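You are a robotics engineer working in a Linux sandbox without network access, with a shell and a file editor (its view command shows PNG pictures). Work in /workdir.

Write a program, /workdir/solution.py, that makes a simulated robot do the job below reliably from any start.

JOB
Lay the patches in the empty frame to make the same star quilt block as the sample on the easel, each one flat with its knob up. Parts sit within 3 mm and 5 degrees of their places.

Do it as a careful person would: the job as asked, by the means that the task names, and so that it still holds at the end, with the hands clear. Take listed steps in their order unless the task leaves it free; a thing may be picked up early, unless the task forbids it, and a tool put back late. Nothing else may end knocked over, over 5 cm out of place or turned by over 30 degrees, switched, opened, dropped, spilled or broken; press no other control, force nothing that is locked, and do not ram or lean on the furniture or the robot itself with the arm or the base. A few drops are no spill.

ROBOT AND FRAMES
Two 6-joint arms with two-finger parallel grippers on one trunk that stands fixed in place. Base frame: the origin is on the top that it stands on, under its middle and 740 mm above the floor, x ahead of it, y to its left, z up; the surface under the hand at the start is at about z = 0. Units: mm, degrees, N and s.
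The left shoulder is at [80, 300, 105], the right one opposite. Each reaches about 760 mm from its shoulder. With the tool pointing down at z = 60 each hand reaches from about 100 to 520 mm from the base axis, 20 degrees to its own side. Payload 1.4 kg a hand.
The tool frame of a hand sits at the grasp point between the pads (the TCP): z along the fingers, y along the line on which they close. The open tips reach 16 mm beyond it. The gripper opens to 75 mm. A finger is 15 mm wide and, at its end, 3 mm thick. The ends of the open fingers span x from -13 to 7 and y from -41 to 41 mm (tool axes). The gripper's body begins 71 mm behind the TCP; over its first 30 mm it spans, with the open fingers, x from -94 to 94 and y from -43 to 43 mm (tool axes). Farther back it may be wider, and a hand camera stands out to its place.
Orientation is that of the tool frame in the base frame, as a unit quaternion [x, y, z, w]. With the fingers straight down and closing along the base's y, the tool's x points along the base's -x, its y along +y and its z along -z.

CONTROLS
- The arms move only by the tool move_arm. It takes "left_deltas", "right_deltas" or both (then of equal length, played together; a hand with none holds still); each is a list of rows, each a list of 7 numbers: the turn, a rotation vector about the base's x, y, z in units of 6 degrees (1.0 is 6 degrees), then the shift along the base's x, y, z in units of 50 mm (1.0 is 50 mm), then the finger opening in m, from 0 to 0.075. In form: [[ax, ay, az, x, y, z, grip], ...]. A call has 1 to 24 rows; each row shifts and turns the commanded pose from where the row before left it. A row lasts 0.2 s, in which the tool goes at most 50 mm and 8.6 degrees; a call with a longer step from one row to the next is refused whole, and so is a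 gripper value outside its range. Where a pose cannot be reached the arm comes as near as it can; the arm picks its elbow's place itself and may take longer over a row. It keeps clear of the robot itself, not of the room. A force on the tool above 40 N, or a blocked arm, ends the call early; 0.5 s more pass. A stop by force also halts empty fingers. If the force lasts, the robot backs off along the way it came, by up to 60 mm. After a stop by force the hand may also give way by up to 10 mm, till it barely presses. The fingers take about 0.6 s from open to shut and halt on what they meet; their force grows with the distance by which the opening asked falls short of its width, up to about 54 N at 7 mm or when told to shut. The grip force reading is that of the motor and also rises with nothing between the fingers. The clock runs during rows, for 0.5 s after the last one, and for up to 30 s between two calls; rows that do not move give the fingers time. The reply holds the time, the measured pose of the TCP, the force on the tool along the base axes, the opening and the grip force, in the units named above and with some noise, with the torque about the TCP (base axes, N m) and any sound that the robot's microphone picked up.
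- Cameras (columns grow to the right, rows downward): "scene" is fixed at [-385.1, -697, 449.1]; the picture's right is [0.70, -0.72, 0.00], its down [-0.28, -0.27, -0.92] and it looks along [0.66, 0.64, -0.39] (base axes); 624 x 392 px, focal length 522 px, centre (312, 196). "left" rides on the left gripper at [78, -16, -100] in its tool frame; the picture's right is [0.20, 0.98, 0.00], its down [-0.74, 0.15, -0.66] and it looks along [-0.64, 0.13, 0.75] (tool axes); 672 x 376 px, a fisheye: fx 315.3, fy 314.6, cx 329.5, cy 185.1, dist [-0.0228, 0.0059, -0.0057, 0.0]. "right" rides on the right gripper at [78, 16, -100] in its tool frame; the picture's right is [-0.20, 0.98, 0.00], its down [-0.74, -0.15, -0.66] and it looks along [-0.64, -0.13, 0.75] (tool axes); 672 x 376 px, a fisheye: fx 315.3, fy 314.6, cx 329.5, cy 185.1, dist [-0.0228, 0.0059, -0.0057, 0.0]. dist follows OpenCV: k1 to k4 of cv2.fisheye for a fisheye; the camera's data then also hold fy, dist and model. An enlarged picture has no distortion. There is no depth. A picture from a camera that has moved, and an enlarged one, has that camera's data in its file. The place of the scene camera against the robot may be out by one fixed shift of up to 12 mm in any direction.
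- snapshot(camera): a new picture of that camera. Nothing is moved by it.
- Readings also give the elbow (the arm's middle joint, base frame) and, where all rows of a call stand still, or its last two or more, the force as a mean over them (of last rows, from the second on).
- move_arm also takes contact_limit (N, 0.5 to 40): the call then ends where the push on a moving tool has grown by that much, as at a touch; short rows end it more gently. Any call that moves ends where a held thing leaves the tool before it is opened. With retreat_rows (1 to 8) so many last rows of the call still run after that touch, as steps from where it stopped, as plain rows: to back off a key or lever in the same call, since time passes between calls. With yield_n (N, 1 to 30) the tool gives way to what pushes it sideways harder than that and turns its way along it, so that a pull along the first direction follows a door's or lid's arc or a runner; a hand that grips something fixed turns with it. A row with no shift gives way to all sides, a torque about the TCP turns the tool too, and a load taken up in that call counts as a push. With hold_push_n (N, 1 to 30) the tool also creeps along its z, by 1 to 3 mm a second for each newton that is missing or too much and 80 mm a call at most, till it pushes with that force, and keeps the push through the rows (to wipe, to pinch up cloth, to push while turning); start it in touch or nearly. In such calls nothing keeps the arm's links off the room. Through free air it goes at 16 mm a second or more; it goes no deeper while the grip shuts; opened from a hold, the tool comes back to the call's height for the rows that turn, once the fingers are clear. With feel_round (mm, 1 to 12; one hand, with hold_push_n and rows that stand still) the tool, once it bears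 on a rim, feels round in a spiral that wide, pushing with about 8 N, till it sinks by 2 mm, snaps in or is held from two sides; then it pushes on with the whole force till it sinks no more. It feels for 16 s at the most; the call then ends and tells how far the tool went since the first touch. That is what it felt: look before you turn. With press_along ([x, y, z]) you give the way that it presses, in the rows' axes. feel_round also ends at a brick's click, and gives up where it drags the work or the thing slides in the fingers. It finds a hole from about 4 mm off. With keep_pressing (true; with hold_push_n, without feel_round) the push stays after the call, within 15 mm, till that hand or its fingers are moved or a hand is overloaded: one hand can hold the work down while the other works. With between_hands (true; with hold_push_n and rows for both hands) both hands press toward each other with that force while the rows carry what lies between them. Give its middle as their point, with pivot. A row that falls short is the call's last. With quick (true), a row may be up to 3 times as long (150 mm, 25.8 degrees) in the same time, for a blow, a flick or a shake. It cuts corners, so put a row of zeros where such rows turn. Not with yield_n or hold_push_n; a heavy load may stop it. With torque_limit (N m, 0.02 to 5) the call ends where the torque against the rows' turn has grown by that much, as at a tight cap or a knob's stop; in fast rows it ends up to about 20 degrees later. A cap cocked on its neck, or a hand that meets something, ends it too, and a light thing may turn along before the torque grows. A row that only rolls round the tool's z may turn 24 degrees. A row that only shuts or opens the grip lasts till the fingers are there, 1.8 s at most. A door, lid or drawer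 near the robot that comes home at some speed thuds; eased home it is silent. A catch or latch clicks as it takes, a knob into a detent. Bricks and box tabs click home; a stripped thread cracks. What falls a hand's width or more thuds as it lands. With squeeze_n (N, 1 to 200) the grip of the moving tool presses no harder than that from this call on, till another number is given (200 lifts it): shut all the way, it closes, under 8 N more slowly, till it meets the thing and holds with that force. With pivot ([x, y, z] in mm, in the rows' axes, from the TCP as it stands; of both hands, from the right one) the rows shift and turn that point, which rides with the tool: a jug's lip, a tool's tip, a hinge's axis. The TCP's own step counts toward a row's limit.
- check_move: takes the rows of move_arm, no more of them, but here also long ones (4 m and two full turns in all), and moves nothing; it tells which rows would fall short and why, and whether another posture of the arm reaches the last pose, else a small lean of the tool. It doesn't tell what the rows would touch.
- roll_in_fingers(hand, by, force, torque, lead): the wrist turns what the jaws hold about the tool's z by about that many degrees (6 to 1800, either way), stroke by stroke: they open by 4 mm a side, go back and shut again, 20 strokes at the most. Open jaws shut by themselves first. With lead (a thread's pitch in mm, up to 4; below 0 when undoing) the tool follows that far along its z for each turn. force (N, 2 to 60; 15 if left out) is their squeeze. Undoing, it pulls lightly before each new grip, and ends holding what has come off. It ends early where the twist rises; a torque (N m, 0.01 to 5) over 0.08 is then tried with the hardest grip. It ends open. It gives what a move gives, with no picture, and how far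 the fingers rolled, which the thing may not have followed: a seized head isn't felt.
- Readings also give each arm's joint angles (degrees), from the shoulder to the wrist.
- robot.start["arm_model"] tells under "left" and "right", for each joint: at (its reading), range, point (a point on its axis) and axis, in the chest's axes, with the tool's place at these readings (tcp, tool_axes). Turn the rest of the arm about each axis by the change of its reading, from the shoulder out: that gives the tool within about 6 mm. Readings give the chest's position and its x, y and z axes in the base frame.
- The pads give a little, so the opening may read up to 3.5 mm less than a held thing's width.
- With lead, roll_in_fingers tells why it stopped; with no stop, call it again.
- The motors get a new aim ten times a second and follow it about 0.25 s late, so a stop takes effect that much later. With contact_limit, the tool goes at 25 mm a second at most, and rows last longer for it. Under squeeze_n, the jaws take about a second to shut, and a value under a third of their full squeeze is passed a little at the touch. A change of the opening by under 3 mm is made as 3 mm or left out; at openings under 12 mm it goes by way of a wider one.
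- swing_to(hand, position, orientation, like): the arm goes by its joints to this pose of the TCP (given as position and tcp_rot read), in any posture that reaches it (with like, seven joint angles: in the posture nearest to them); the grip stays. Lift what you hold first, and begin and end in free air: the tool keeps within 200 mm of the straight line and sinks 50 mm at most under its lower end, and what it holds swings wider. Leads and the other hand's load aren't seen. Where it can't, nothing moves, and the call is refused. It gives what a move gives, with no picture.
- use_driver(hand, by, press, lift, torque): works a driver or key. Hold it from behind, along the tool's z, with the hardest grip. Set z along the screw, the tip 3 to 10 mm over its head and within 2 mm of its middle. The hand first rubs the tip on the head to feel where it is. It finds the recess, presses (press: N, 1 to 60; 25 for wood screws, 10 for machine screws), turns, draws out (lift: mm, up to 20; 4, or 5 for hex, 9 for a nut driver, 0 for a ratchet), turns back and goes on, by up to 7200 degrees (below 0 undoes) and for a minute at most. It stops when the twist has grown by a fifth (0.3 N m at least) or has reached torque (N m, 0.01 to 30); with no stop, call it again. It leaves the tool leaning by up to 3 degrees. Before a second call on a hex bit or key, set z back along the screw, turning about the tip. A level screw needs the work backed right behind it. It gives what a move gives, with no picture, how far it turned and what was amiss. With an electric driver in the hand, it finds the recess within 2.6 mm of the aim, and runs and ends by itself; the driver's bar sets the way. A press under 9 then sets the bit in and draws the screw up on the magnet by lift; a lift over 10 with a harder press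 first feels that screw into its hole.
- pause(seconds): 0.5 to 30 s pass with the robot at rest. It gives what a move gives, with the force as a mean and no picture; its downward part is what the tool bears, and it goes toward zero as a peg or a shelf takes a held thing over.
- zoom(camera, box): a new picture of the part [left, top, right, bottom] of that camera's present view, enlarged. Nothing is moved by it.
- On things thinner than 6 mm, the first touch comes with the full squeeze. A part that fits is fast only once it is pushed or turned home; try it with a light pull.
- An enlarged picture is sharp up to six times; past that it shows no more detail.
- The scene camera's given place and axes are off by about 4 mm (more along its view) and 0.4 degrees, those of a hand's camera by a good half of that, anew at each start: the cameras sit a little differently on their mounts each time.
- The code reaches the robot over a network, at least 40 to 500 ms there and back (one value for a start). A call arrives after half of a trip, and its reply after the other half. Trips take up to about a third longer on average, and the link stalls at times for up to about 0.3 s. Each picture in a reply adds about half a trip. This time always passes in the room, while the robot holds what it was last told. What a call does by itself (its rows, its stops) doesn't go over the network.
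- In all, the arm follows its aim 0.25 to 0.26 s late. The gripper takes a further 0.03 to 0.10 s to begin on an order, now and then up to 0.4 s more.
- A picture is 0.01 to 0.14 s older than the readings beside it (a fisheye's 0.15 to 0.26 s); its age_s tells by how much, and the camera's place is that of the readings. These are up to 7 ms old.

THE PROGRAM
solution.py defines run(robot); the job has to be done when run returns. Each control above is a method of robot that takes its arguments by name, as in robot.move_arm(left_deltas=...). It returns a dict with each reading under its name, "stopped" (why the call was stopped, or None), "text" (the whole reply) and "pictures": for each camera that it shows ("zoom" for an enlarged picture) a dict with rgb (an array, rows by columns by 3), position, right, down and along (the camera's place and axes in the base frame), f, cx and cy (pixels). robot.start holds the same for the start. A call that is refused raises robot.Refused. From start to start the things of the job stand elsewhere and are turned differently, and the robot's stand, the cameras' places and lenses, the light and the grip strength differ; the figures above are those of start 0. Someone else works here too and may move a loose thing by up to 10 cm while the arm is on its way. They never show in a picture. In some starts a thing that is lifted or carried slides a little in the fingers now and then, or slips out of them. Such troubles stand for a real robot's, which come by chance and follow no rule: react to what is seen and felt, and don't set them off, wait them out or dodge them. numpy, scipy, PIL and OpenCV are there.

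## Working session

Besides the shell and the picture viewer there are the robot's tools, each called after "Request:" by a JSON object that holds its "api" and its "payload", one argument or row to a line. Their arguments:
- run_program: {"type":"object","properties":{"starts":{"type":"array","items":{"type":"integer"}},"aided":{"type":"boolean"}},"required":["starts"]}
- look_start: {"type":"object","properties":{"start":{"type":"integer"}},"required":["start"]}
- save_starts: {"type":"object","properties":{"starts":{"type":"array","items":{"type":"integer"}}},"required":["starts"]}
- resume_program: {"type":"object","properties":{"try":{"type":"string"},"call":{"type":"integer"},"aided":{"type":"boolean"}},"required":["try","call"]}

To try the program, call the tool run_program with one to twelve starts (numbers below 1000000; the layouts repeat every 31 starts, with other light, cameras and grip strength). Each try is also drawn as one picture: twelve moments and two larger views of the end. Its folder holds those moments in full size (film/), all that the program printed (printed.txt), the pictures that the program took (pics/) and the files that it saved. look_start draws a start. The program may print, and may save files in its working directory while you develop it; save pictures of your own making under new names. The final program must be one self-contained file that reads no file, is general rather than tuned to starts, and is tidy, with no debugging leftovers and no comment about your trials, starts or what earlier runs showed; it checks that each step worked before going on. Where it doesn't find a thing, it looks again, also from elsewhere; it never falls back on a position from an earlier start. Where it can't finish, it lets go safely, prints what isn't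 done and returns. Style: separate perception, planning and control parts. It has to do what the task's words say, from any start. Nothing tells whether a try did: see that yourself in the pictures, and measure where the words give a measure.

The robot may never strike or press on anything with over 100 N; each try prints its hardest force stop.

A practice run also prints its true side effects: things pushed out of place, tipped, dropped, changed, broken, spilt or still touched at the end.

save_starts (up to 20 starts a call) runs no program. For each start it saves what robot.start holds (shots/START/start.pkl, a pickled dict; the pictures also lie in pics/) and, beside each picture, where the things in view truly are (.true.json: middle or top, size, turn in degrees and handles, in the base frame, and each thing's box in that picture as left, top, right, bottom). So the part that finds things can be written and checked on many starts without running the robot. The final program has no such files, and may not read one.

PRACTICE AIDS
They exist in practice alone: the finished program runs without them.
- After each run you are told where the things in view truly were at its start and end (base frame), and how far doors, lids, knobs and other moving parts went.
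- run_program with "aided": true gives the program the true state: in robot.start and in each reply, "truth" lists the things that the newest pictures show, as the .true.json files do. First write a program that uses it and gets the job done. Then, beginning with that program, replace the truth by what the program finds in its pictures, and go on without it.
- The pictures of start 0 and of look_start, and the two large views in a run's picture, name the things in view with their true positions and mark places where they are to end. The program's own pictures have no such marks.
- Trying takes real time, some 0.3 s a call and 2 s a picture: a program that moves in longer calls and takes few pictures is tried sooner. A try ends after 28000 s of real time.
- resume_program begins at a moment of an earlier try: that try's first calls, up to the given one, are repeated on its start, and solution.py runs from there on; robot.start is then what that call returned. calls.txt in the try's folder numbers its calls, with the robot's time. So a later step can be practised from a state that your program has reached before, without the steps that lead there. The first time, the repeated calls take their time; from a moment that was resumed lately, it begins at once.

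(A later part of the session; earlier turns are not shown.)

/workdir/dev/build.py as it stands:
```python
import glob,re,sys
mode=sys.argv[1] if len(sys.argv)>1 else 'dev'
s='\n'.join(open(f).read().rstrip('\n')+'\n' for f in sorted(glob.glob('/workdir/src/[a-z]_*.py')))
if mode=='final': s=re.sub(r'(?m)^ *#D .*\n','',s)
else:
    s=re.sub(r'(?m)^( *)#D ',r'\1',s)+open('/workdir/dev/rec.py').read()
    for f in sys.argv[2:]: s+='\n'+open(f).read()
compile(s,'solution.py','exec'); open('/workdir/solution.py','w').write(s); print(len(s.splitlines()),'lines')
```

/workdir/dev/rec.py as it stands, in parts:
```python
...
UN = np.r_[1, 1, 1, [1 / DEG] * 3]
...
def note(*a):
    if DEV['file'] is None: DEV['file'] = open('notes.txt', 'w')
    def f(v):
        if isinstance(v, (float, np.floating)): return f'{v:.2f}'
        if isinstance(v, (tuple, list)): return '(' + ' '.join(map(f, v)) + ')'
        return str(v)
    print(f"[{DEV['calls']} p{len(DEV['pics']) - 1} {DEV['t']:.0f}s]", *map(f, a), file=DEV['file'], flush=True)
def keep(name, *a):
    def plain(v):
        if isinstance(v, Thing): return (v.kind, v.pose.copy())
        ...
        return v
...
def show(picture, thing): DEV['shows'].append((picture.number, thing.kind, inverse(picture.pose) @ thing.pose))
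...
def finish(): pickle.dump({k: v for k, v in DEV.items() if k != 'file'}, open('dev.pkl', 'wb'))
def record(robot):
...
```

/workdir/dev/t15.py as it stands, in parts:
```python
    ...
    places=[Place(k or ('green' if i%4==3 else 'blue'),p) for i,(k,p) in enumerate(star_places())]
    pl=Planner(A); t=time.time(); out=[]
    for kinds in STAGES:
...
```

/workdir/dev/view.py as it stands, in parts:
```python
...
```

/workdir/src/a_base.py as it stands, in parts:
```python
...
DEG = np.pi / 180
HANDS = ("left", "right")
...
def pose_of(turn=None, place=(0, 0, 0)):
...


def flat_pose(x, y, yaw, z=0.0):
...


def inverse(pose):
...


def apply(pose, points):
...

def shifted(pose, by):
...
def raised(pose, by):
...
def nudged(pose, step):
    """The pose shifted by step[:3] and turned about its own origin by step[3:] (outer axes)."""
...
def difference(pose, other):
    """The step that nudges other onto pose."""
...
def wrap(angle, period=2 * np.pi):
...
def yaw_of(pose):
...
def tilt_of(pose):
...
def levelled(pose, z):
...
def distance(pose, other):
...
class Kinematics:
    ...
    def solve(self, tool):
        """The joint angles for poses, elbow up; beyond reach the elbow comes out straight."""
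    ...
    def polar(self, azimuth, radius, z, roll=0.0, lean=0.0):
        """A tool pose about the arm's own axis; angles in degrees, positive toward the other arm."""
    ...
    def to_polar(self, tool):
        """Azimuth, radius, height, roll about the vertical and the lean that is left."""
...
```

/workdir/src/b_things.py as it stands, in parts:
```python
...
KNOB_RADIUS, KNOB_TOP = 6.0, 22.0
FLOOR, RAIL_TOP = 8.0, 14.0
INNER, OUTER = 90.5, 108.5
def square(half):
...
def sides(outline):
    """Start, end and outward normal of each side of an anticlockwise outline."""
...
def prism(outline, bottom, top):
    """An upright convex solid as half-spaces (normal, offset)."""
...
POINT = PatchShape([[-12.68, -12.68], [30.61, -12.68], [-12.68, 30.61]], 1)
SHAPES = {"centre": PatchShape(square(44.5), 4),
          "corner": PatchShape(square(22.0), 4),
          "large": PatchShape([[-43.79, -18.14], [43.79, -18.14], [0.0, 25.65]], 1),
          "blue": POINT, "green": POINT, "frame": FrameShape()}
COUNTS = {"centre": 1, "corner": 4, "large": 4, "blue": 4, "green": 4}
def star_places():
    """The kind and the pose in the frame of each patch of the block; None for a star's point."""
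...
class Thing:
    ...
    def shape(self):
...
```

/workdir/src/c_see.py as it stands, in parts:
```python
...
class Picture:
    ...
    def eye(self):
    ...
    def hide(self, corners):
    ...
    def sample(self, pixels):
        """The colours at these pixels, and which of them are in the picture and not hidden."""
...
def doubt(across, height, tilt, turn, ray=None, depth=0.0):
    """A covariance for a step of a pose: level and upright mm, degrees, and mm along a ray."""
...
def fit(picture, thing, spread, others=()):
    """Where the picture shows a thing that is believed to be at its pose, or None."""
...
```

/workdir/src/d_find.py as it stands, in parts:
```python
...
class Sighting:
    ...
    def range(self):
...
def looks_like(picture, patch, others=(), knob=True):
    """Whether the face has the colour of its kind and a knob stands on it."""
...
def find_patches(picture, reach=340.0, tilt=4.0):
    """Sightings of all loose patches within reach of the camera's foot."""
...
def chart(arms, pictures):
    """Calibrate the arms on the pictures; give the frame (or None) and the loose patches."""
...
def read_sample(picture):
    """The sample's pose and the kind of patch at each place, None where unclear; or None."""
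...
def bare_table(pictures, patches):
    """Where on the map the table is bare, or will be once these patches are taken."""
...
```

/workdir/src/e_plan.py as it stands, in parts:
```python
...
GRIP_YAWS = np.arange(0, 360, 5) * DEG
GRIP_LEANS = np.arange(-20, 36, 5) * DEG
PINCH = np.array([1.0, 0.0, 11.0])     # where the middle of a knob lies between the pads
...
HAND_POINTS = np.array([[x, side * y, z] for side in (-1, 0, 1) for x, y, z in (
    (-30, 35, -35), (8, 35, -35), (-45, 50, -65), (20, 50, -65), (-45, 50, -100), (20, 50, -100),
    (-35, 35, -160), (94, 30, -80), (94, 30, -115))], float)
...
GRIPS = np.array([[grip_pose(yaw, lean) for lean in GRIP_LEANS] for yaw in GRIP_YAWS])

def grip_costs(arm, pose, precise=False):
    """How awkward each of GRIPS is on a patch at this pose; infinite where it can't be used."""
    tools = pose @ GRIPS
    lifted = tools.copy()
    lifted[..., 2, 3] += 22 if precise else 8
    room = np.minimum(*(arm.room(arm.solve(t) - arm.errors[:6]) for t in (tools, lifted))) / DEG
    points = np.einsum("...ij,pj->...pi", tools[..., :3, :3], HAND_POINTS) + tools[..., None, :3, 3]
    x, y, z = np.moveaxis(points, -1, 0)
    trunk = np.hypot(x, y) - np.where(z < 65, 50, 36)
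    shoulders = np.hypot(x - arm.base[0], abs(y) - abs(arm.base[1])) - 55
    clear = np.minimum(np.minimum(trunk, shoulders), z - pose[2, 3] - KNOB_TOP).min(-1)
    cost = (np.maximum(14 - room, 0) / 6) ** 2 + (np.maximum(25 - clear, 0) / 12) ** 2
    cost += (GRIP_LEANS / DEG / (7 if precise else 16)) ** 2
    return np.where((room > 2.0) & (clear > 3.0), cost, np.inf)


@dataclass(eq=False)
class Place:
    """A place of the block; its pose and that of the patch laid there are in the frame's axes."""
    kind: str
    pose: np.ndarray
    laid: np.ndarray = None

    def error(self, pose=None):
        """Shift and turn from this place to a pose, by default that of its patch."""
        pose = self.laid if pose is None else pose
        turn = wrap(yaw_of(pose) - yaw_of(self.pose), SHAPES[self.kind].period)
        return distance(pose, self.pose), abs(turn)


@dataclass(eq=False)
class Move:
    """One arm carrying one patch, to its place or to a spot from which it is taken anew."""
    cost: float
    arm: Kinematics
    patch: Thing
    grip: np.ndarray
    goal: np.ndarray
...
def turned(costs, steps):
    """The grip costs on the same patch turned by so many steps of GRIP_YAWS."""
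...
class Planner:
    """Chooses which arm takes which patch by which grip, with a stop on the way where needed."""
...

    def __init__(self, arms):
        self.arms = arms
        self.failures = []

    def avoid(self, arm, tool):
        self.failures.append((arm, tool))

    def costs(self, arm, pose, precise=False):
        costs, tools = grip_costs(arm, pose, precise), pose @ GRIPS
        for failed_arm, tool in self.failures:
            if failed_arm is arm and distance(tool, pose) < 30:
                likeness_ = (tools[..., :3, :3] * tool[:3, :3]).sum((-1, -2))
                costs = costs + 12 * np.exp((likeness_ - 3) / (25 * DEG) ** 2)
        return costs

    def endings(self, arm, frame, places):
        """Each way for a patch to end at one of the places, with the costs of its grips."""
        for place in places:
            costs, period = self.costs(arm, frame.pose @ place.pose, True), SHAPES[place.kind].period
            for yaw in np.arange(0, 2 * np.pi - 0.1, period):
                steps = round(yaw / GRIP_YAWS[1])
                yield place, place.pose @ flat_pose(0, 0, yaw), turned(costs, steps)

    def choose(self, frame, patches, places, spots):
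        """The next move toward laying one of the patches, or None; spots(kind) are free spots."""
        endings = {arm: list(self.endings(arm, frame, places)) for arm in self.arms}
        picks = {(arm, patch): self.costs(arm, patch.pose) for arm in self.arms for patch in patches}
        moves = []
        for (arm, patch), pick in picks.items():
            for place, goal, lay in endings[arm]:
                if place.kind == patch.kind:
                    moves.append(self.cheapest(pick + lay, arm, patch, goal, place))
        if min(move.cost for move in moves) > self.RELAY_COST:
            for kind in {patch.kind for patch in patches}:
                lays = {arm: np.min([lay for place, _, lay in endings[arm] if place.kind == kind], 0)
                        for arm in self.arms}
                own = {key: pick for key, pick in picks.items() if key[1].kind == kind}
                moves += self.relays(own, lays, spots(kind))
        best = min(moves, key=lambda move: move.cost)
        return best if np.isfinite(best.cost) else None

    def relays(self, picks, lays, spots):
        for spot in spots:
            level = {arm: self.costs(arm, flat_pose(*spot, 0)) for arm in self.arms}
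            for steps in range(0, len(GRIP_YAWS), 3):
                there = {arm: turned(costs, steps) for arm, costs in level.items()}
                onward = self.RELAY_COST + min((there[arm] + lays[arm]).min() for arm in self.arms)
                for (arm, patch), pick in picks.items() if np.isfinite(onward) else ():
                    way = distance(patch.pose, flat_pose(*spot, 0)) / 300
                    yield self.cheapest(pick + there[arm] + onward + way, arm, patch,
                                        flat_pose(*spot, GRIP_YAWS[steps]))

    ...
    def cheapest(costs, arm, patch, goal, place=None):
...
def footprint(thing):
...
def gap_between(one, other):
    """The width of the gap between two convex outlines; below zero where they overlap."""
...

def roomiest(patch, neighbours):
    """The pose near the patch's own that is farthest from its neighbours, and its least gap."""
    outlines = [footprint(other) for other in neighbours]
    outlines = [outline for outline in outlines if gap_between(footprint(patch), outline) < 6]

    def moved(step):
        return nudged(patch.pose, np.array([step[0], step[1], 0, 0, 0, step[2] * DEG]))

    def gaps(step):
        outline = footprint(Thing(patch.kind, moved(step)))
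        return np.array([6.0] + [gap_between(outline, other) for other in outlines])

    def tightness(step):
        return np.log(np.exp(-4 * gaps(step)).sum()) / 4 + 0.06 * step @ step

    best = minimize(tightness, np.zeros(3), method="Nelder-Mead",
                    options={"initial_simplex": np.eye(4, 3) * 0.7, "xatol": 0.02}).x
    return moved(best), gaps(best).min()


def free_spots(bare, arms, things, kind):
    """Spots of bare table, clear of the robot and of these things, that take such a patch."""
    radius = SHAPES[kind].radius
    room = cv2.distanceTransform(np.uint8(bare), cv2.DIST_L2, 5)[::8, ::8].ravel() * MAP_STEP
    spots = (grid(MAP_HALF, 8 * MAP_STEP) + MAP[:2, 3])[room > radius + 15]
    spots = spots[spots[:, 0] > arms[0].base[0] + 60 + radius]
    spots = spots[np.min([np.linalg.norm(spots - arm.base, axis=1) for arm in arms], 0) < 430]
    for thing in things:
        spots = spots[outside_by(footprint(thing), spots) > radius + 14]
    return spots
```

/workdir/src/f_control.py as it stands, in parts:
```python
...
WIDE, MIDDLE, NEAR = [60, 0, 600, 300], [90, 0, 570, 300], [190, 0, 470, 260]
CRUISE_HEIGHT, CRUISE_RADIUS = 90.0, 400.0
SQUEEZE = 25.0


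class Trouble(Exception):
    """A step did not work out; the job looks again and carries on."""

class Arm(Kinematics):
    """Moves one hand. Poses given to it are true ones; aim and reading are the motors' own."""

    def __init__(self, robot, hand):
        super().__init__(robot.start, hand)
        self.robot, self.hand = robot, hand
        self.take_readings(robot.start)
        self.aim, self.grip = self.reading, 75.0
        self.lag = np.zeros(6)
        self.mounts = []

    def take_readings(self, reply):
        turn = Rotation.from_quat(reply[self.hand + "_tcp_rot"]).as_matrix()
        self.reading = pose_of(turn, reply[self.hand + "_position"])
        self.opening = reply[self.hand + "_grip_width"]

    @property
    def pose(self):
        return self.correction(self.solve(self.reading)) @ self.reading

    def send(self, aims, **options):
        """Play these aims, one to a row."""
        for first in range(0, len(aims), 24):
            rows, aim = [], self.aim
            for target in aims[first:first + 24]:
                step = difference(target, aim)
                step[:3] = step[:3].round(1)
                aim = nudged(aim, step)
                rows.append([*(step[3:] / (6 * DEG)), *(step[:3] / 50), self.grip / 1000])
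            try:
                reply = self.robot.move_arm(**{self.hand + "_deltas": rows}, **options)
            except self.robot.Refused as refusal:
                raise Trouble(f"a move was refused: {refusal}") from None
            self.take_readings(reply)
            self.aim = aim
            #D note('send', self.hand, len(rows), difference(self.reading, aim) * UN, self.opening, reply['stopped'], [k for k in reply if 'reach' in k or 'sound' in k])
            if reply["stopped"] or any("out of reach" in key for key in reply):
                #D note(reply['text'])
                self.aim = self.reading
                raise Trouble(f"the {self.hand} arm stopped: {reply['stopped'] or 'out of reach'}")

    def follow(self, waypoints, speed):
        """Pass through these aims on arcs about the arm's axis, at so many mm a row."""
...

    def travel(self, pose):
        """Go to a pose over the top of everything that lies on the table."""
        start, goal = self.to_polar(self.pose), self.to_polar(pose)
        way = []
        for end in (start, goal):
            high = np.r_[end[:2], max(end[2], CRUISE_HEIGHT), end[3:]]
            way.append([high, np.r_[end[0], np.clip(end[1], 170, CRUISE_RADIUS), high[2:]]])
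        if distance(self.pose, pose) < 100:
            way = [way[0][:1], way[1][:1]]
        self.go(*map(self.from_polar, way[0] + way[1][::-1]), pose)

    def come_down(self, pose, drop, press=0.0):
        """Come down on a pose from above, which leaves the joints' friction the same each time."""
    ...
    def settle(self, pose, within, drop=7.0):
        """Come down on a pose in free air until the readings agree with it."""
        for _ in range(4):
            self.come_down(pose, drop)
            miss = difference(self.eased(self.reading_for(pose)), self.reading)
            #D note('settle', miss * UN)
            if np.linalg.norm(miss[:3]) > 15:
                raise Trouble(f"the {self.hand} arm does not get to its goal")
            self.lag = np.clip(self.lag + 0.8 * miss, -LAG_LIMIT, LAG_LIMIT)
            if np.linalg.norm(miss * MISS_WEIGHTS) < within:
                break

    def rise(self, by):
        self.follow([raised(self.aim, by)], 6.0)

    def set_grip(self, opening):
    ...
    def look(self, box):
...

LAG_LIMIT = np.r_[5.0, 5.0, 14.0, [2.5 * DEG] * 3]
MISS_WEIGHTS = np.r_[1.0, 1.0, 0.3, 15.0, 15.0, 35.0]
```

```bash
cd /workdir && d=$(ls -d runs/*_start16 | tail -1); grep -v ' send ' $d/notes.txt | cut -c1-420; python3 dev/view.py $(basename $d) 3 600 0:3
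```

```text
[2 p-1 3s] TEXT 0 right hand would fall short: row 1, 2 (row 1: the arm would meet the robot's body; short by 40.0 mm and 5.0 degrees; no clear posture reaches the last pose from here; it does with the tool turned by [-29.0, 0.0, 8.0] degrees about the base axes)
[3 p-1 3s] TEXT 1 right hand would fall short: row 1, 2 (row 1: the arm would meet the robot's body; short by 45.0 mm and 11.0 degrees; no clear posture reaches the last pose from here)
[4 p-1 3s] TEXT 2 right hand would fall short: row 1, 2 (row 1: the arm would meet the robot's body; short by 43.0 mm and 19.0 degrees; no clear posture reaches the last pose from here; it does with the tool turned by [-8.0, 28.0, -6.0] degrees about the base axes)
[7 p-1 3s] r 70 lean -15  0 1 2 2 2 1
[13 p-1 3s] r 70 lean 0  1 1 0 1 1 1
[19 p-1 3s] r 70 lean 15  1 1 1 1 1 1
[22 p-1 3s] TEXT 3 right hand would fall short: row 1, 2 (row 1: the arm would meet the robot's body; short by 23.0 mm and 12.0 degrees; no clear posture reaches the last pose from here; it does with the tool turned by [7.0, 13.0, -4.0] degrees about the base axes)
[25 p-1 3s] r 80 lean -15  0 0 3 2 2 2
[27 p-1 3s] TEXT 4 right hand would fall short: row 1, 2 (row 1: the arm would meet the robot's body; short by 56.0 mm and 14.0 degrees; no clear posture reaches the last pose from here; it does with the tool turned by [26.0, 15.0, 0.0] degrees about the base axes)
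[31 p-1 3s] r 80 lean 0  0 4 0 0 0 0
[37 p-1 3s] r 80 lean 15  1 1 1 4 4 0
[40 p-1 3s] TEXT 5 right hand would fall short: row 2 (row 2: the arm would meet the robot's body; short by 27.0 mm and 0.0 degrees; no clear posture reaches the last pose from here; it does with the tool turned by [-4.0, 14.0, -3.0] degrees about the base axes)
[43 p-1 3s] r 90 lean -15  0 0 5 2 2 2
[49 p-1 3s] r 90 lean 0  0 4 0 0 4 0
[55 p-1 3s] r 90 lean 15  1 1 0 0 0 0
[58 p-1 3s] TEXT 6 every row is in reach
[60 p-1 3s] TEXT 7 right hand would fall short: row 2 (row 2: the arm would meet the robot's body; short by 27.0 mm and 0.0 degrees; another posture of the arm reaches the last pose)
[61 p-1 3s] r 100 lean -15  0 3 6 6 7 2
[64 p-1 3s] TEXT 8 right hand would fall short: row 2 (row 2: the arm would meet the robot's body; short by 29.0 mm and 1.0 degrees; no clear posture reaches the last pose from here; it does with the tool turned by [-13.0, 7.0, 0.0] degrees about the base axes)
[67 p-1 3s] r 100 lean 0  0 4 8 0 0 0
[73 p-1 3s] r 100 lean 15  1 4 0 0 0 0
[79 p-1 3s] r 110 lean -15  8 0 6 6 6 5
[85 p-1 3s] r 110 lean 0  0 0 6 6 6 8
[91 p-1 3s] r 110 lean 15  1 4 8 7 6 8
[95 p-1 3s] far 590  6(7) 6(25) 6(38) 6(47)
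[96 p-1 3s] TEXT 9 right hand would fall short: row 1 (row 1: the arm can't take that pose from this posture; short by 17.0 mm and 1.0 degrees; another posture of the arm reaches the last pose)
[99 p-1 3s] far 600  9(-15) 6(18) 6(33) 6(43)
[100 p-1 3s] TEXT 10 right hand would fall short: row 1, 2 (row 1: the arm can't take that pose from this posture; short by 33.0 mm and 2.0 degrees; no clear posture reaches the last pose from here; it does with the tool turned by [9.0, -11.0, 5.0] degrees about the base axes)
[103 p-1 3s] far 610  10(-15) 6(10) 6(27) 6(39)
[107 p-1 3s] far 620  10(-15) 9(-3) 6(20) 6(34)
[111 p-1 3s] far 630  10(-15) 10(-15) 6(13) 6(28)
[114 p-1 3s] TEXT 11 right hand would fall short: row 1 (row 1: the arm is stretched; short by 7.0 mm and 1.0 degrees; another posture of the arm reaches the last pose)
[115 p-1 3s] far 640  10(-15) 10(-15) 11(1) 6(22)
```

View /workdir/dev/t.jpg

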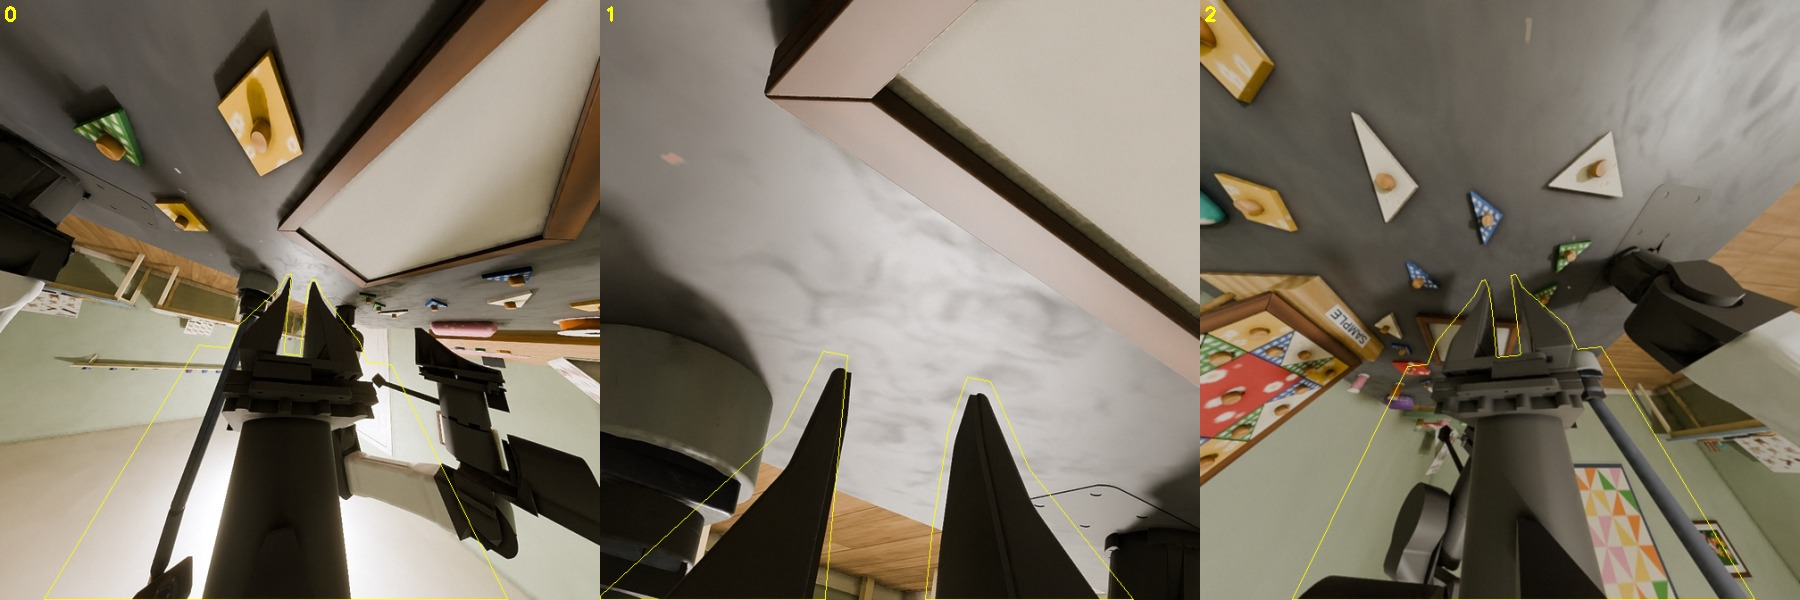

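```bash
cd /workdir && python3 - <<'EOF'
import re
p='src/e_plan.py'; s=open(p).read()
a=s.index('def grip_costs'); b=s.index('@dataclass(eq=False)\nclass Place')
s=s[:a]+'''def awkwardness(arm, tools, solids, precise=False):
    """A cost for each of these tool poses, laid out as GRIPS; infinite where one can't be used."""
    lifted = tools.copy()
    lifted[..., 2, 3] += 22 if precise else 8
    room = np.minimum(*(arm.room(arm.solve(t) - arm.errors[:6]) for t in (tools, lifted))) / DEG
    points = np.einsum("...ij,pj->...pi", tools[..., :3, :3], HAND_POINTS) + tools[..., None, :3, 3]
    x, y, z = np.moveaxis(points, -1, 0)
    trunk = np.hypot(x, y) - np.where(z < 65, 50, 36)
    shoulders = np.hypot(x - arm.base[0], abs(y) - abs(arm.base[1])) - 55
    others = [(points @ solid[:, :3].T - solid[:, 3]).max(-1) for solid in solids]
    clear = np.min([trunk, shoulders, z - KNOB_TOP, *others], 0).min(-1)
    cost = (np.maximum(14 - room, 0) / 6) ** 2 + (np.maximum(25 - clear, 0) / 12) ** 2
    cost += (GRIP_LEANS / DEG / (7 if precise else 16)) ** 2
    return np.where((room > 2.0) & (clear > 3.0), cost, np.inf)


def easel_solid(sample):
    """Half-spaces round the easel that holds the sample."""
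    solid = prism(square(135) - [25, 0], -250, 35)
    normals = solid[:, :3] @ sample[:3, :3].T
    return np.c_[normals, solid[:, 3] + normals @ sample[:3, 3]]


'''+s[b:]
s=s.replace('np.arange(-20, 36, 5)','np.arange(-30, 41, 5)')
a=s.index('    laid: np.ndarray = None'); b=s.index('@dataclass(eq=False)\nclass Move')
s=s[:a]+'''    laid: np.ndarray = None
    tries: int = 0

    @property
    def spread_by(self):
        """Patches are laid a little outward of their places, to leave room for the later ones."""
        return np.r_[self.pose[:2, 3], 0] * (0.021 if SHAPES[self.kind] is POINT else 0.013)

    def is_off(self, shift, turn, spread=False):
        """Whether its patch is more than so many mm or degrees from where it belongs."""
        pose = shifted(self.pose, self.spread_by) if spread else self.pose
        twist = wrap(yaw_of(self.laid) - yaw_of(pose), SHAPES[self.kind].period)
        return distance(self.laid, pose) > shift or abs(twist) > turn * DEG


'''+s[b:]
a=s.index('    def __init__(self, arms):'); b=s.index('    def endings(')
s=s[:a]+'''    def __init__(self, arms):
        self.arms = arms
        self.solids, self.failures = [], []

    def avoid(self, arm, tool):
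        self.failures.append((arm, tool))

    def costs(self, arm, pose, precise=False, grips=GRIPS):
        tools = pose @ grips
        costs = awkwardness(arm, tools, self.solids, precise)
        for failed_arm, tool in self.failures:
            if failed_arm is arm and distance(tool, pose) < 30:
                alike = (tools[..., :3, :3] * tool[:3, :3]).sum((-1, -2))
                costs = costs + 12 * np.exp((alike - 3) / (25 * DEG) ** 2)
        return costs

    def views(self, spot, count, back):
        """Arms and tool poses that look at a spot from so far back, each from another side."""
        pose, grips = flat_pose(*spot, 0), GRIPS @ pose_of(place=(0, 0, -back))
        costs = np.array([self.costs(arm, pose, grips=grips) + np.linalg.norm(spot - arm.base) / 50
                          for arm in self.arms])
        for _ in range(count if np.isfinite(costs.min()) else 0):
            arm, yaw, lean = np.unravel_index(costs.argmin(), costs.shape)
            yield self.arms[arm], pose @ grips[yaw, lean]
            costs += 12 * np.exp(-(wrap(GRIP_YAWS - GRIP_YAWS[yaw]) / (70 * DEG)) ** 2)[:, None]

'''+s[b:]
a=s.index('    def choose('); b=s.index('    def relays(')
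s=s[:a]+'''    def choose(self, frame, patches, places, spots):
        """The next move toward laying one of the patches, or None; spots(kind) are free spots."""
        endings = {arm: list(self.endings(arm, frame, places)) for arm in self.arms}
        picks = {(arm, patch): self.costs(arm, patch.pose) for arm in self.arms for patch in patches}
        moves = [self.cheapest(pick + lay, arm, patch, goal, place)
                 for (arm, patch), pick in picks.items()
                 for place, goal, lay in endings[arm] if place.kind == patch.kind]
        if all(move.cost > self.RELAY_COST for move in moves):
            for kind in dict.fromkeys(patch.kind for patch in patches):
                lays = {arm: np.min([lay for place, _, lay in endings[arm] if place.kind == kind]
                                    or [0], 0) for arm in self.arms}
                own = {key: pick for key, pick in picks.items() if key[1].kind == kind}
                moves += self.relays(own, lays, spots(kind))
        moves = [move for move in moves if np.isfinite(move.cost)]
        return min(moves, key=lambda move: move.cost, default=None)

    def parking(self, arm, pose, grip, spots):
        """Where the arm can most easily put down the patch that it holds at this pose, or None."""
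        index = np.unravel_index(abs(GRIPS - grip).sum((-1, -2)).argmin(), GRIPS.shape[:2])
        best = np.inf, None
        for spot in spots:
            costs = turned(self.costs(arm, flat_pose(*spot, 0)), index[0])[:, index[1]]
            cost = costs.min() + distance(pose, flat_pose(*spot, 0)) / 100
            if cost < best[0]:
                best = cost, flat_pose(*spot, GRIP_YAWS[costs.argmin()])
        return best[1]

'''+s[b:]
a=s.index('def roomiest('); b=s.index('def free_spots(')
s=s[:a]+'''def roomiest(patch, neighbours):
    """The pose in the frame, near the patch's own, that is well clear of neighbours and rails."""
    outlines = [footprint(other) for other in neighbours]
    outlines = [outline for outline in outlines if gap_between(footprint(patch), outline) < 6]

    def moved(step):
        return nudged(patch.pose, np.array([step[0], step[1], 0, 0, 0, step[2] * DEG]))

    def tightness(step):
        outline = footprint(Thing(patch.kind, moved(step)))
        gaps = np.r_[2.6, INNER - abs(outline).max(0), [gap_between(outline, o) for o in outlines]]
        return np.log(np.exp(-4 * gaps).sum()) / 4 + 0.03 * step @ step

    options = {"initial_simplex": np.eye(4, 3) * 0.7, "xatol": 0.02}
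    return moved(minimize(tightness, np.zeros(3), method="Nelder-Mead", options=options).x)


def overlap(one, other):
    return gap_between(footprint(one), footprint(other)) < -3


'''+s[b:]
open(p,'w').write(s)

p='src/f_control.py'; s=open(p).read()
s=s.replace('''SQUEEZE = 25.0
''','''SQUEEZE, OPEN = 25.0, 26.0
LAG_LIMIT = np.r_[9.0, 9.0, 16.0, [3.5 * DEG] * 3]
MISS_WEIGHTS = np.r_[1.0, 1.0, 0.3, 15.0, 15.0, 35.0]
SIDEWAYS = np.r_[1.0, 1.0, 0.0, 0.0, 0.0, 1.0]
''')
s=s[:s.index('\n\nLAG_LIMIT = np.r_[5.0')]
s=s.replace('''class Arm(Kinematics):''','''def size_of(miss):
    """One figure, about in mm, for a miss in place and turn."""
    return np.linalg.norm(miss * MISS_WEIGHTS)


class Arm(Kinematics):''')
s=s.replace("        self.mounts = []\n","")
s=s.replace("                self.aim = self.reading\n","                self.aim = nudged(self.reading, self.lag)\n")
s=s.replace("if np.linalg.norm(miss * MISS_WEIGHTS) < within:","if size_of(miss) < within:")
s=s.replace("if np.linalg.norm(miss[:3]) > 15:","if np.linalg.norm(miss[:3]) > 20:")
s=s.replace("def travel(self, pose):","def travel(self, pose, height=CRUISE_HEIGHT):").replace("max(end[2], CRUISE_HEIGHT)","max(end[2], height)")
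s=s.replace('''    def rise(self, by):''','''    def slide(self, in_tool, pose):
        """Work what the hand holds, and rests on, sideways onto a pose; then ease the push."""
        aim, start = self.aim, self.reading
        for _ in range(12):
            miss = difference(pose, self.pose @ in_tool) * SIDEWAYS
            #D note('slide', miss[[0, 1, 5]] * UN[[0, 1, 5]])
            if size_of(miss) < 0.4 or distance(self.aim, aim) > 12:
                break
            self.send([nudged(self.aim, miss * max(1.0, 1.1 / size_of(miss)))] * 2)
        if self.aim is not aim:
            self.send([nudged(aim, difference(self.reading, start) * SIDEWAYS)] * 2)

    def rise(self, by):''')
s=s.replace('''    def send(self, aims''','''    @property
    def holds(self):
        return self.grip == 0 and 7 < self.opening < 15

    def send(self, aims''')
open(p,'w').write(s)
EOF
cat > src/g_job.py <<'EOF'

# ======================================================================================
# The job
# ======================================================================================

# Viewpoints about an arm's own axis: azimuth, radius, height, roll and lean.
SURVEY = [(0, 300, 130, 0, 0), (-15, 370, 120, -70, 0), (-35, 360, 170, 0, 20),
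          (-65, 260, 130, -60, 0), (-30, 190, 125, 0, 0), (30, 190, 125, 0, 0),
          (65, 230, 130, 75, 0), (42, 340, 165, 0, 18), (25, 340, 120, 70, 0),
          (5, 330, 190, 0, 22)]
SECOND_SURVEY = [(-20, 380, 130, -20, 15), (-50, 360, 120, 0, 8), (0, 200, 140, 80, 0),
                 (55, 300, 140, -30, 0), (30, 370, 130, 0, 10), (0, 300, 130, -45, 0)]
SAMPLE_LOOKS = [(azimuth, 330, 190, 0, 25) for azimuth in (5, 30, -25, 55, -45)]
PARKED = (-50, 210, 130, 0, 0)
# Spots at which to look for a missing patch: radius, then azimuths.
SEARCH_RINGS = {530: (-42, -20, 2, 25), 360: (-70, -35, 0, 35), 190: (-100, -45, 10, 65, 115)}
STAGES = (("corner",), ("large",), ("blue", "green"), ("centre",))


class Held:
    """A patch in the fingers, kept in the axes of the hand's camera."""

    def __init__(self, arm, patch, picture):
        self.arm, self.kind = arm, patch.kind
        self.in_camera, self.in_tool = inverse(picture.pose) @ patch.pose, None
        self.update(picture, doubt(2.0, 1.5, 1.5, 4.0))

    def tool_for(self, pose):
        return pose @ inverse(self.in_tool)

    def update(self, picture, spread=doubt(0.5, 0.5, 0.7, 1.0)):
        """Measure the patch anew, in case it has slid; gives it as a thing."""
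        patch = Thing(self.kind, picture.pose @ self.in_camera)
        found = fit(picture, patch, spread)
        if not found or found.support < 0.8:
            wider = fit(picture, patch, doubt(2.5, 2.5, 6.0, 8.0))
            if wider and (not found or wider.support > found.support + 0.1):
                found = wider
        #D note('inhand', found and (difference(found.pose, patch.pose) * UN, found.support, found.shown)); found and show(picture, Thing(self.kind, found.pose))
        if not self.arm.holds or not found or found.support < 0.5:
            raise Trouble(f"the {self.kind} patch is not seen in the hand")
        self.in_camera = inverse(picture.pose) @ found.pose
        self.in_tool = inverse(picture.tool) @ found.pose
        return Thing(self.kind, found.pose)


class Job:
    def __init__(self, robot):
        self.arms = [Arm(robot, hand) for hand in HANDS]
        self.planner = Planner(self.arms)
        self.frame, self.loose, self.places, self.bare = None, [], [], None
        self.busy, self.held = None, None
        self.last_seen = None          # where a patch that has gone missing was last
        self.inspected = False

    def use(self, arm):
        """Let one arm work, with the other out of its way."""
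        if self.busy not in (None, arm):
            self.busy.travel(self.busy.polar(*PARKED))
        self.busy = arm

    def view(self, arm, tool, box=WIDE):
        self.use(arm)
        arm.grip = 20.0
        arm.travel(tool)
        return arm.look(box)

    def laid(self, frame_pose, but=None):
        return [Thing(place.kind, frame_pose @ place.laid) for place in self.places
                if place.laid is not None and place is not but]

    def missing(self):
        known = [patch.kind for patch in self.loose + self.laid(self.frame.pose)]
        return [kind for kind, count in COUNTS.items() if known.count(kind) < count]

    # ---- looking round ----

    def survey(self):
        pictures = []
        for viewpoints in (SURVEY, SECOND_SURVEY):
            pictures += [self.view(arm, arm.polar(*at)) for arm in self.arms for at in viewpoints]
            self.frame, self.loose = chart(self.arms, pictures)
            #D note('chart', len(self.loose), self.frame and self.frame.pose[:2, 3], [a.errors[:6] / DEG for a in self.arms]); keep('chart', self.frame, self.loose, [a.errors for a in self.arms], [p.pose for p in pictures])
            if self.frame:
                break
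        else:
            raise Trouble("the empty frame was not found")
        self.frame.pose = flat_pose(*self.frame.pose[:2, 3], wrap(yaw_of(self.frame.pose), np.pi / 2))
        self.bare = bare_table(pictures, self.loose)

    def study_sample(self):
        """Read which colour each point of the star has."""
        for arm in sorted(self.arms, key=lambda arm: abs(arm.base[1] - self.frame.pose[1, 3])):
            for viewpoint in SAMPLE_LOOKS:
                seen = read_sample(self.view(arm, arm.polar(*viewpoint), [110, 0, 550, 376]))
                #D note('sample', viewpoint, seen and (seen[0][:3, 3], seen[0][:3, 2], ''.join((k or '?')[0] for k in seen[1])))
                if seen and all(seen[1].count(kind) == count for kind, count in COUNTS.items()):
                    self.places = [Place(kind, pose) for kind, (_, pose) in zip(seen[1], star_places())]
                    self.planner.solids.append(easel_solid(seen[0]))
                    return
        raise Trouble("the sample could not be read")

    def search(self):
        """Look for missing patches, first where one was last seen and then all over the table."""
        spots = [(arm.polar(azimuth, radius, 0)[:2, 3], 1) for radius, azimuths in SEARCH_RINGS.items()
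                 for arm in self.arms for azimuth in azimuths]
        if self.last_seen is not None:
            spots.sort(key=lambda spot: np.linalg.norm(spot[0] - self.last_seen))
            spots.insert(0, (self.last_seen, 3))
        self.last_seen = None
        for spot, count in spots:
            for arm, tool in self.planner.views(spot, count, 100):
                for sighting in find_patches(self.view(arm, tool), tilt=1.0):
                    self.add_loose(Thing(sighting.kind, sighting.on_table))
                #D note('search', spot, self.missing())
                if not self.missing():
                    return

    def add_loose(self, patch):
        known = any(distance(patch.pose, other.pose) < 22 for other in self.loose)
        if patch.kind in self.missing() and not known and not overlap(patch, self.frame):
            self.loose.append(patch)

    def sight_frame(self, picture, guess=None, but=None):
        """The frame's pose as this picture shows it."""
        pose = self.frame.pose if guess is None else guess
        spread = doubt(2.5, 2.5, 0.6, 0.7) if guess is None else doubt(0.8, 0.8, 0.25, 0.25)
        found = fit(picture, Thing("frame", pose), spread, self.laid(pose, but))
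        #D note('frame', found and (difference(found.pose, self.frame.pose) * UN, found.support, found.shown))
        if not found or found.support < 0.6:
            raise Trouble("the frame is not where it was")
        #D show(picture, Thing('frame', found.pose))
        return found.pose

    def measure(self, picture, frame, place):
        """The fit of a laid patch in a picture that shows enough of it, or None."""
        patch = Thing(place.kind, frame @ place.laid)
        found = fit(picture, patch, doubt(1.0, 0.3, 0.2, 1.5), self.laid(frame, place))
        #D found and show(picture, Thing(place.kind, found.pose))
        return found if found and found.shown > 0.5 else None

    def inspect(self):
        """Measure all laid patches from several sides."""
        seen = {place: [] for place in self.places if place.laid is not None}
        for arm, tool in self.planner.views(self.frame.pose[:2, 3], 3, 110):
            picture = self.view(arm, tool)
            frame = self.sight_frame(picture)
            for place, fits in seen.items():
                if found := self.measure(picture, frame, place):
                    fits.append((difference(inverse(frame) @ found.pose, place.laid), found))
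        for place, fits in seen.items():
            #D note('inspect', place.kind, [(s[[0, 1, 5]] * UN[[0, 1, 5]], f.support) for s, f in fits])
            steps = [step for step, found in fits if found.support > 0.6]
            if steps:
                place.laid = nudged(place.laid, np.median(steps, 0) * SIDEWAYS)
        self.inspected = True
        #D note('BLOCK', [(difference(p.laid, p.pose) * UN)[:2] for p in seen]); keep('block', [(p.kind, p.pose, p.laid) for p in self.places])

    # ---- taking and carrying ----

    def take(self, move):
        """Grip the patch by its knob, lift it and measure it in the hand."""
        arm, patch = move.arm, move.patch
        self.use(arm)
        arm.grip = OPEN
        arm.travel(raised(patch.pose @ move.grip, 24))
        picture = arm.look(NEAR)
        self.loose.remove(patch)
        self.last_seen = patch.pose[:2, 3]
        others = self.laid(self.frame.pose)
        found = fit(picture, patch, doubt(3.5, 2.0, 0.8, 4.0), others)
        #D note('pick', found and (difference(found.pose, patch.pose) * UN, found.support, found.shown))
        if not found or found.support < 0.7 or not looks_like(picture, Thing(patch.kind, found.pose)):
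            raise Trouble(f"the {patch.kind} patch is not where it was")
        #D show(picture, Thing(patch.kind, found.pose))
        pose = levelled(found.pose, found.pose[2, 3])
        arm.settle(raised(pose @ move.grip, 16), 2.0)
        arm.come_down(pose @ move.grip, 16)
        in_hand = inverse(arm.pose) @ pose
        if (inverse(pose) @ arm.pose)[2, 3] > move.grip[2, 3] + 6:
            raise Trouble("the fingers do not get down beside the knob")
        arm.set_grip(0.0)
        if not arm.holds:
            raise Trouble("the fingers missed the knob")
        arm.rise(14)
        picture = arm.look(NEAR)
        self.held = Held(arm, Thing(patch.kind, picture.tool @ in_hand), picture)

    def let_go(self):
        arm, self.held, self.last_seen = self.busy, None, None
        arm.set_grip(OPEN - 3)
        arm.rise(26)

    def set_aside(self, pose):
        held, arm = self.held, self.held.arm
        arm.travel(held.tool_for(raised(pose, 16)))
        held.update(arm.look(NEAR))
        arm.settle(held.tool_for(raised(pose, 12)), 2.5)
        arm.come_down(held.tool_for(pose), 12, press=2.5)
        self.loose.append(Thing(held.kind, levelled(arm.pose @ held.in_tool, 0)))
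        self.let_go()

    # ---- laying ----

    def glance(self, place, guess=None):
        """The frame's pose, and the held patch in the frame's axes."""
        picture = self.held.arm.look(MIDDLE)
        patch = self.held.update(picture)
        picture.hide(apply(patch.pose, np.vstack([patch.shape.corners, patch.shape.knob])))
        frame = self.sight_frame(picture, guess, place)
        return frame, inverse(frame) @ patch.pose

    def lower(self, place, entry):
        """Line the patch up over its entry and lower it on the floor; gives what glance gives."""
        held, arm = self.held, self.held.arm
        frame, now = self.glance(place)
        for _ in range(4):
            for _ in range(3):
                arm.settle(held.tool_for(frame @ raised(entry, 11)), 0.7)
                frame, now = self.glance(place, frame)
                miss = difference(raised(entry, 11), now)
                #D note('hover', miss * UN)
                if size_of(miss) < 0.9:
                    break
            arm.follow([raised(arm.aim, FLOOR - now[2, 3] - 2.0)], 3.0)
            frame, now = self.glance(place, frame)
            #D note('down', difference(now, entry) * UN)
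            if now[2, 3] < FLOOR + 2.0 and tilt_of(now) < 3 * DEG:
                return frame, now
            arm.rise(14)
        raise Trouble(f"the {place.kind} patch does not go in")

    def lay(self, place, goal):
        held, arm = self.held, self.held.arm
        target = shifted(goal, place.spread_by)
        entry = roomiest(Thing(place.kind, target), self.laid(np.eye(4)))
        #D note('entry', difference(entry, target) * UN, min([9] + [gap_between(footprint(Thing(place.kind, entry)), footprint(o)) for o in self.laid(np.eye(4))]))
        arm.travel(held.tool_for(self.frame.pose @ raised(entry, 26)))
        self.inspected = False
        frame, now = self.lower(place, entry)
        for _ in range(2):
            if size_of(difference(target, now) * SIDEWAYS) < 0.6:
                break
            arm.slide(held.in_tool, frame @ target)
            frame, now = self.glance(place, frame)
            #D note('seated', difference(now, target) * UN)
        place.laid, place.tries = levelled(now, FLOOR), place.tries + 1
        self.let_go()
        picture = arm.look(MIDDLE)
        frame = self.sight_frame(picture, frame)
        found = self.measure(picture, frame, place)
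        #D note('laid', found and (difference(inverse(frame) @ found.pose, target) * UN, found.support, found.shown))
        if found and found.support > 0.5:
            place.laid = levelled(inverse(frame) @ found.pose, FLOOR)

    # ---- the order of work ----

    def spots(self, kind):
        return free_spots(self.bare, self.arms, [self.frame, *self.loose], kind)

    def next_move(self):
        """Clear the frame of loose patches first, then lay the others from the rails inward."""
        free = [place for place in self.places if place.laid is None]
        stages = [kinds for kinds in STAGES if any(patch.kind in kinds for patch in self.loose)]
        strays = [patch for patch in self.loose if overlap(patch, self.frame)]
        for kinds in stages:
            for patches in [[stray] for stray in strays] or [[p for p in self.loose if p.kind in kinds]]:
                places = [place for place in free if place.kind in kinds and not any(
                    overlap(stray, Thing(place.kind, self.frame.pose @ place.pose))
                    for stray in strays if stray not in patches)]
                if move := self.planner.choose(self.frame, patches, places, self.spots):
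                    return move
        return None

    def take_up_if_off(self, *limits):
        """Count a laid patch that is too far off as loose again."""
        for place in self.places:
            if place.laid is not None and place.tries < 3 and place.is_off(*limits):
                #D note('OFF', place.kind, difference(place.laid, place.pose) * UN)
                self.loose.append(Thing(place.kind, self.frame.pose @ place.laid))
                place.laid = None
                return

    def step(self):
        """Do the next thing; gives False when nothing is left that can be done."""
        if self.missing():
            self.search()
        if all(patch.kind == "centre" for patch in self.loose) and not self.inspected:
            self.inspect()
        if self.loose:
            self.take_up_if_off(1.3, 2.0, True)
        else:
            self.take_up_if_off(2.4, 3.5)
        move = self.next_move()
        if move is None:
            return False
        #D note('MOVE', move.patch.kind, move.arm.hand, move.cost, move.patch.pose[:2, 3], move.goal[:2, 3], 'lay' if move.place else 'relay', 'lean', np.arcsin(-move.grip[2, 0]) / DEG)
        self.move = move
        self.take(move)
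        if move.place:
            self.lay(move.place, move.goal)
        else:
            self.set_aside(move.goal)
        return True

    def recover(self):
        """After a trouble: put down what is held, and get the empty hand clear."""
        arm, held = self.busy, self.held
        if held and arm.holds:
            arm.rise(14)
            pose = self.planner.parking(arm, arm.pose, inverse(held.in_tool), self.spots(held.kind))
            self.set_aside(pose)
            return
        if held:
            self.held, self.last_seen = None, arm.pose[:2, 3]
        arm.set_grip(OPEN)
        arm.rise(30)

    def work(self):
        self.survey()
        self.study_sample()
        troubles = 0
        while troubles < 6:
            try:
                if not self.step():
                    break
            except Trouble as trouble:
                #D note('TROUBLE', trouble)
                troubles += 1
                self.recover()
        self.use(None)


def run(robot):
    #D robot = record(robot)
    job = Job(robot)
    try:
        job.work()
    except Trouble as trouble:
        print("Not done:", trouble)
    #D finish(); print('laid', sum(p.laid is not None for p in job.places), 'worst', max([0] + [round(distance(p.laid, p.pose), 1) for p in job.places if p.laid is not None]))
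EOF
python3 dev/build.py && python3 - <<'EOF'
import re
s=open('/workdir/dev/t15.py').read()
s=s.replace("pl=Planner(A);","pl=Planner(A); print([(a.hand,(a.to_polar(t)[:4]*[1/DEG,1,1,1/DEG]).round()) for a,t in pl.views(frame.pose[:2,3],3,110)]);")
open('/workdir/dev/t15.py','w').write(s)
EOF
python3 dev/t15.py 11 13 1
```

```text
1659 lines
[('right', array([ -0., 237., 137.,   0.])), ('right', array([  4., 235., 135., 121.])), ('right', array([  -3.,  241.,  136., -117.]))]
11 8 118 coR 0/-0 coR 0/-0 coR 1/-0 laR 0/-0 laR 0/-0 laR 0/-0 laL* 13/-15 laR 0/-0 grR 0/-0 blR 0/-0 blR 0/-0 grR 0/-0 blR 0/-0 grR 0/-0 grL* 9/-0 grR 0/-0 blR* 19/-30 blR 0/-0 ceR 1/-5
[('left', array([-50., 367., 136.,   0.])), ('right', array([ 49., 373., 136.,  31.])), ('left', array([ -53.,  376.,  135., -117.]))]
13 1 175 coL 0/-0 coL 0/-0 coL 0/-0 coR 0/-0 laR 0/-0 laR 0/-0 laR 0/-0 laL 0/-0 grL 0/-0 blL 0/-0 grL 0/-0 blL 0/-0 blR 0/-0 blR 0/-0 grR 0/-0 grR 0/-0 ceL 0/-0
[('left', array([-22., 252., 137.,  -3.])), ('left', array([-19., 248., 135., 124.])), ('left', array([ -25.,  256.,  136., -115.]))]
1 1 140 coL 0/-0 coL 0/-0 coL 0/-0 coL 0/-0 laL 0/-0 laL 0/-0 laL 0/-0 laR 2/-0 blL 0/-0 grL 0/-0 grL 0/-0 grL 0/-0 blL 0/-0 blL 0/-0 grL 2/5 blR 3/-10 ceL 0/-0
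```

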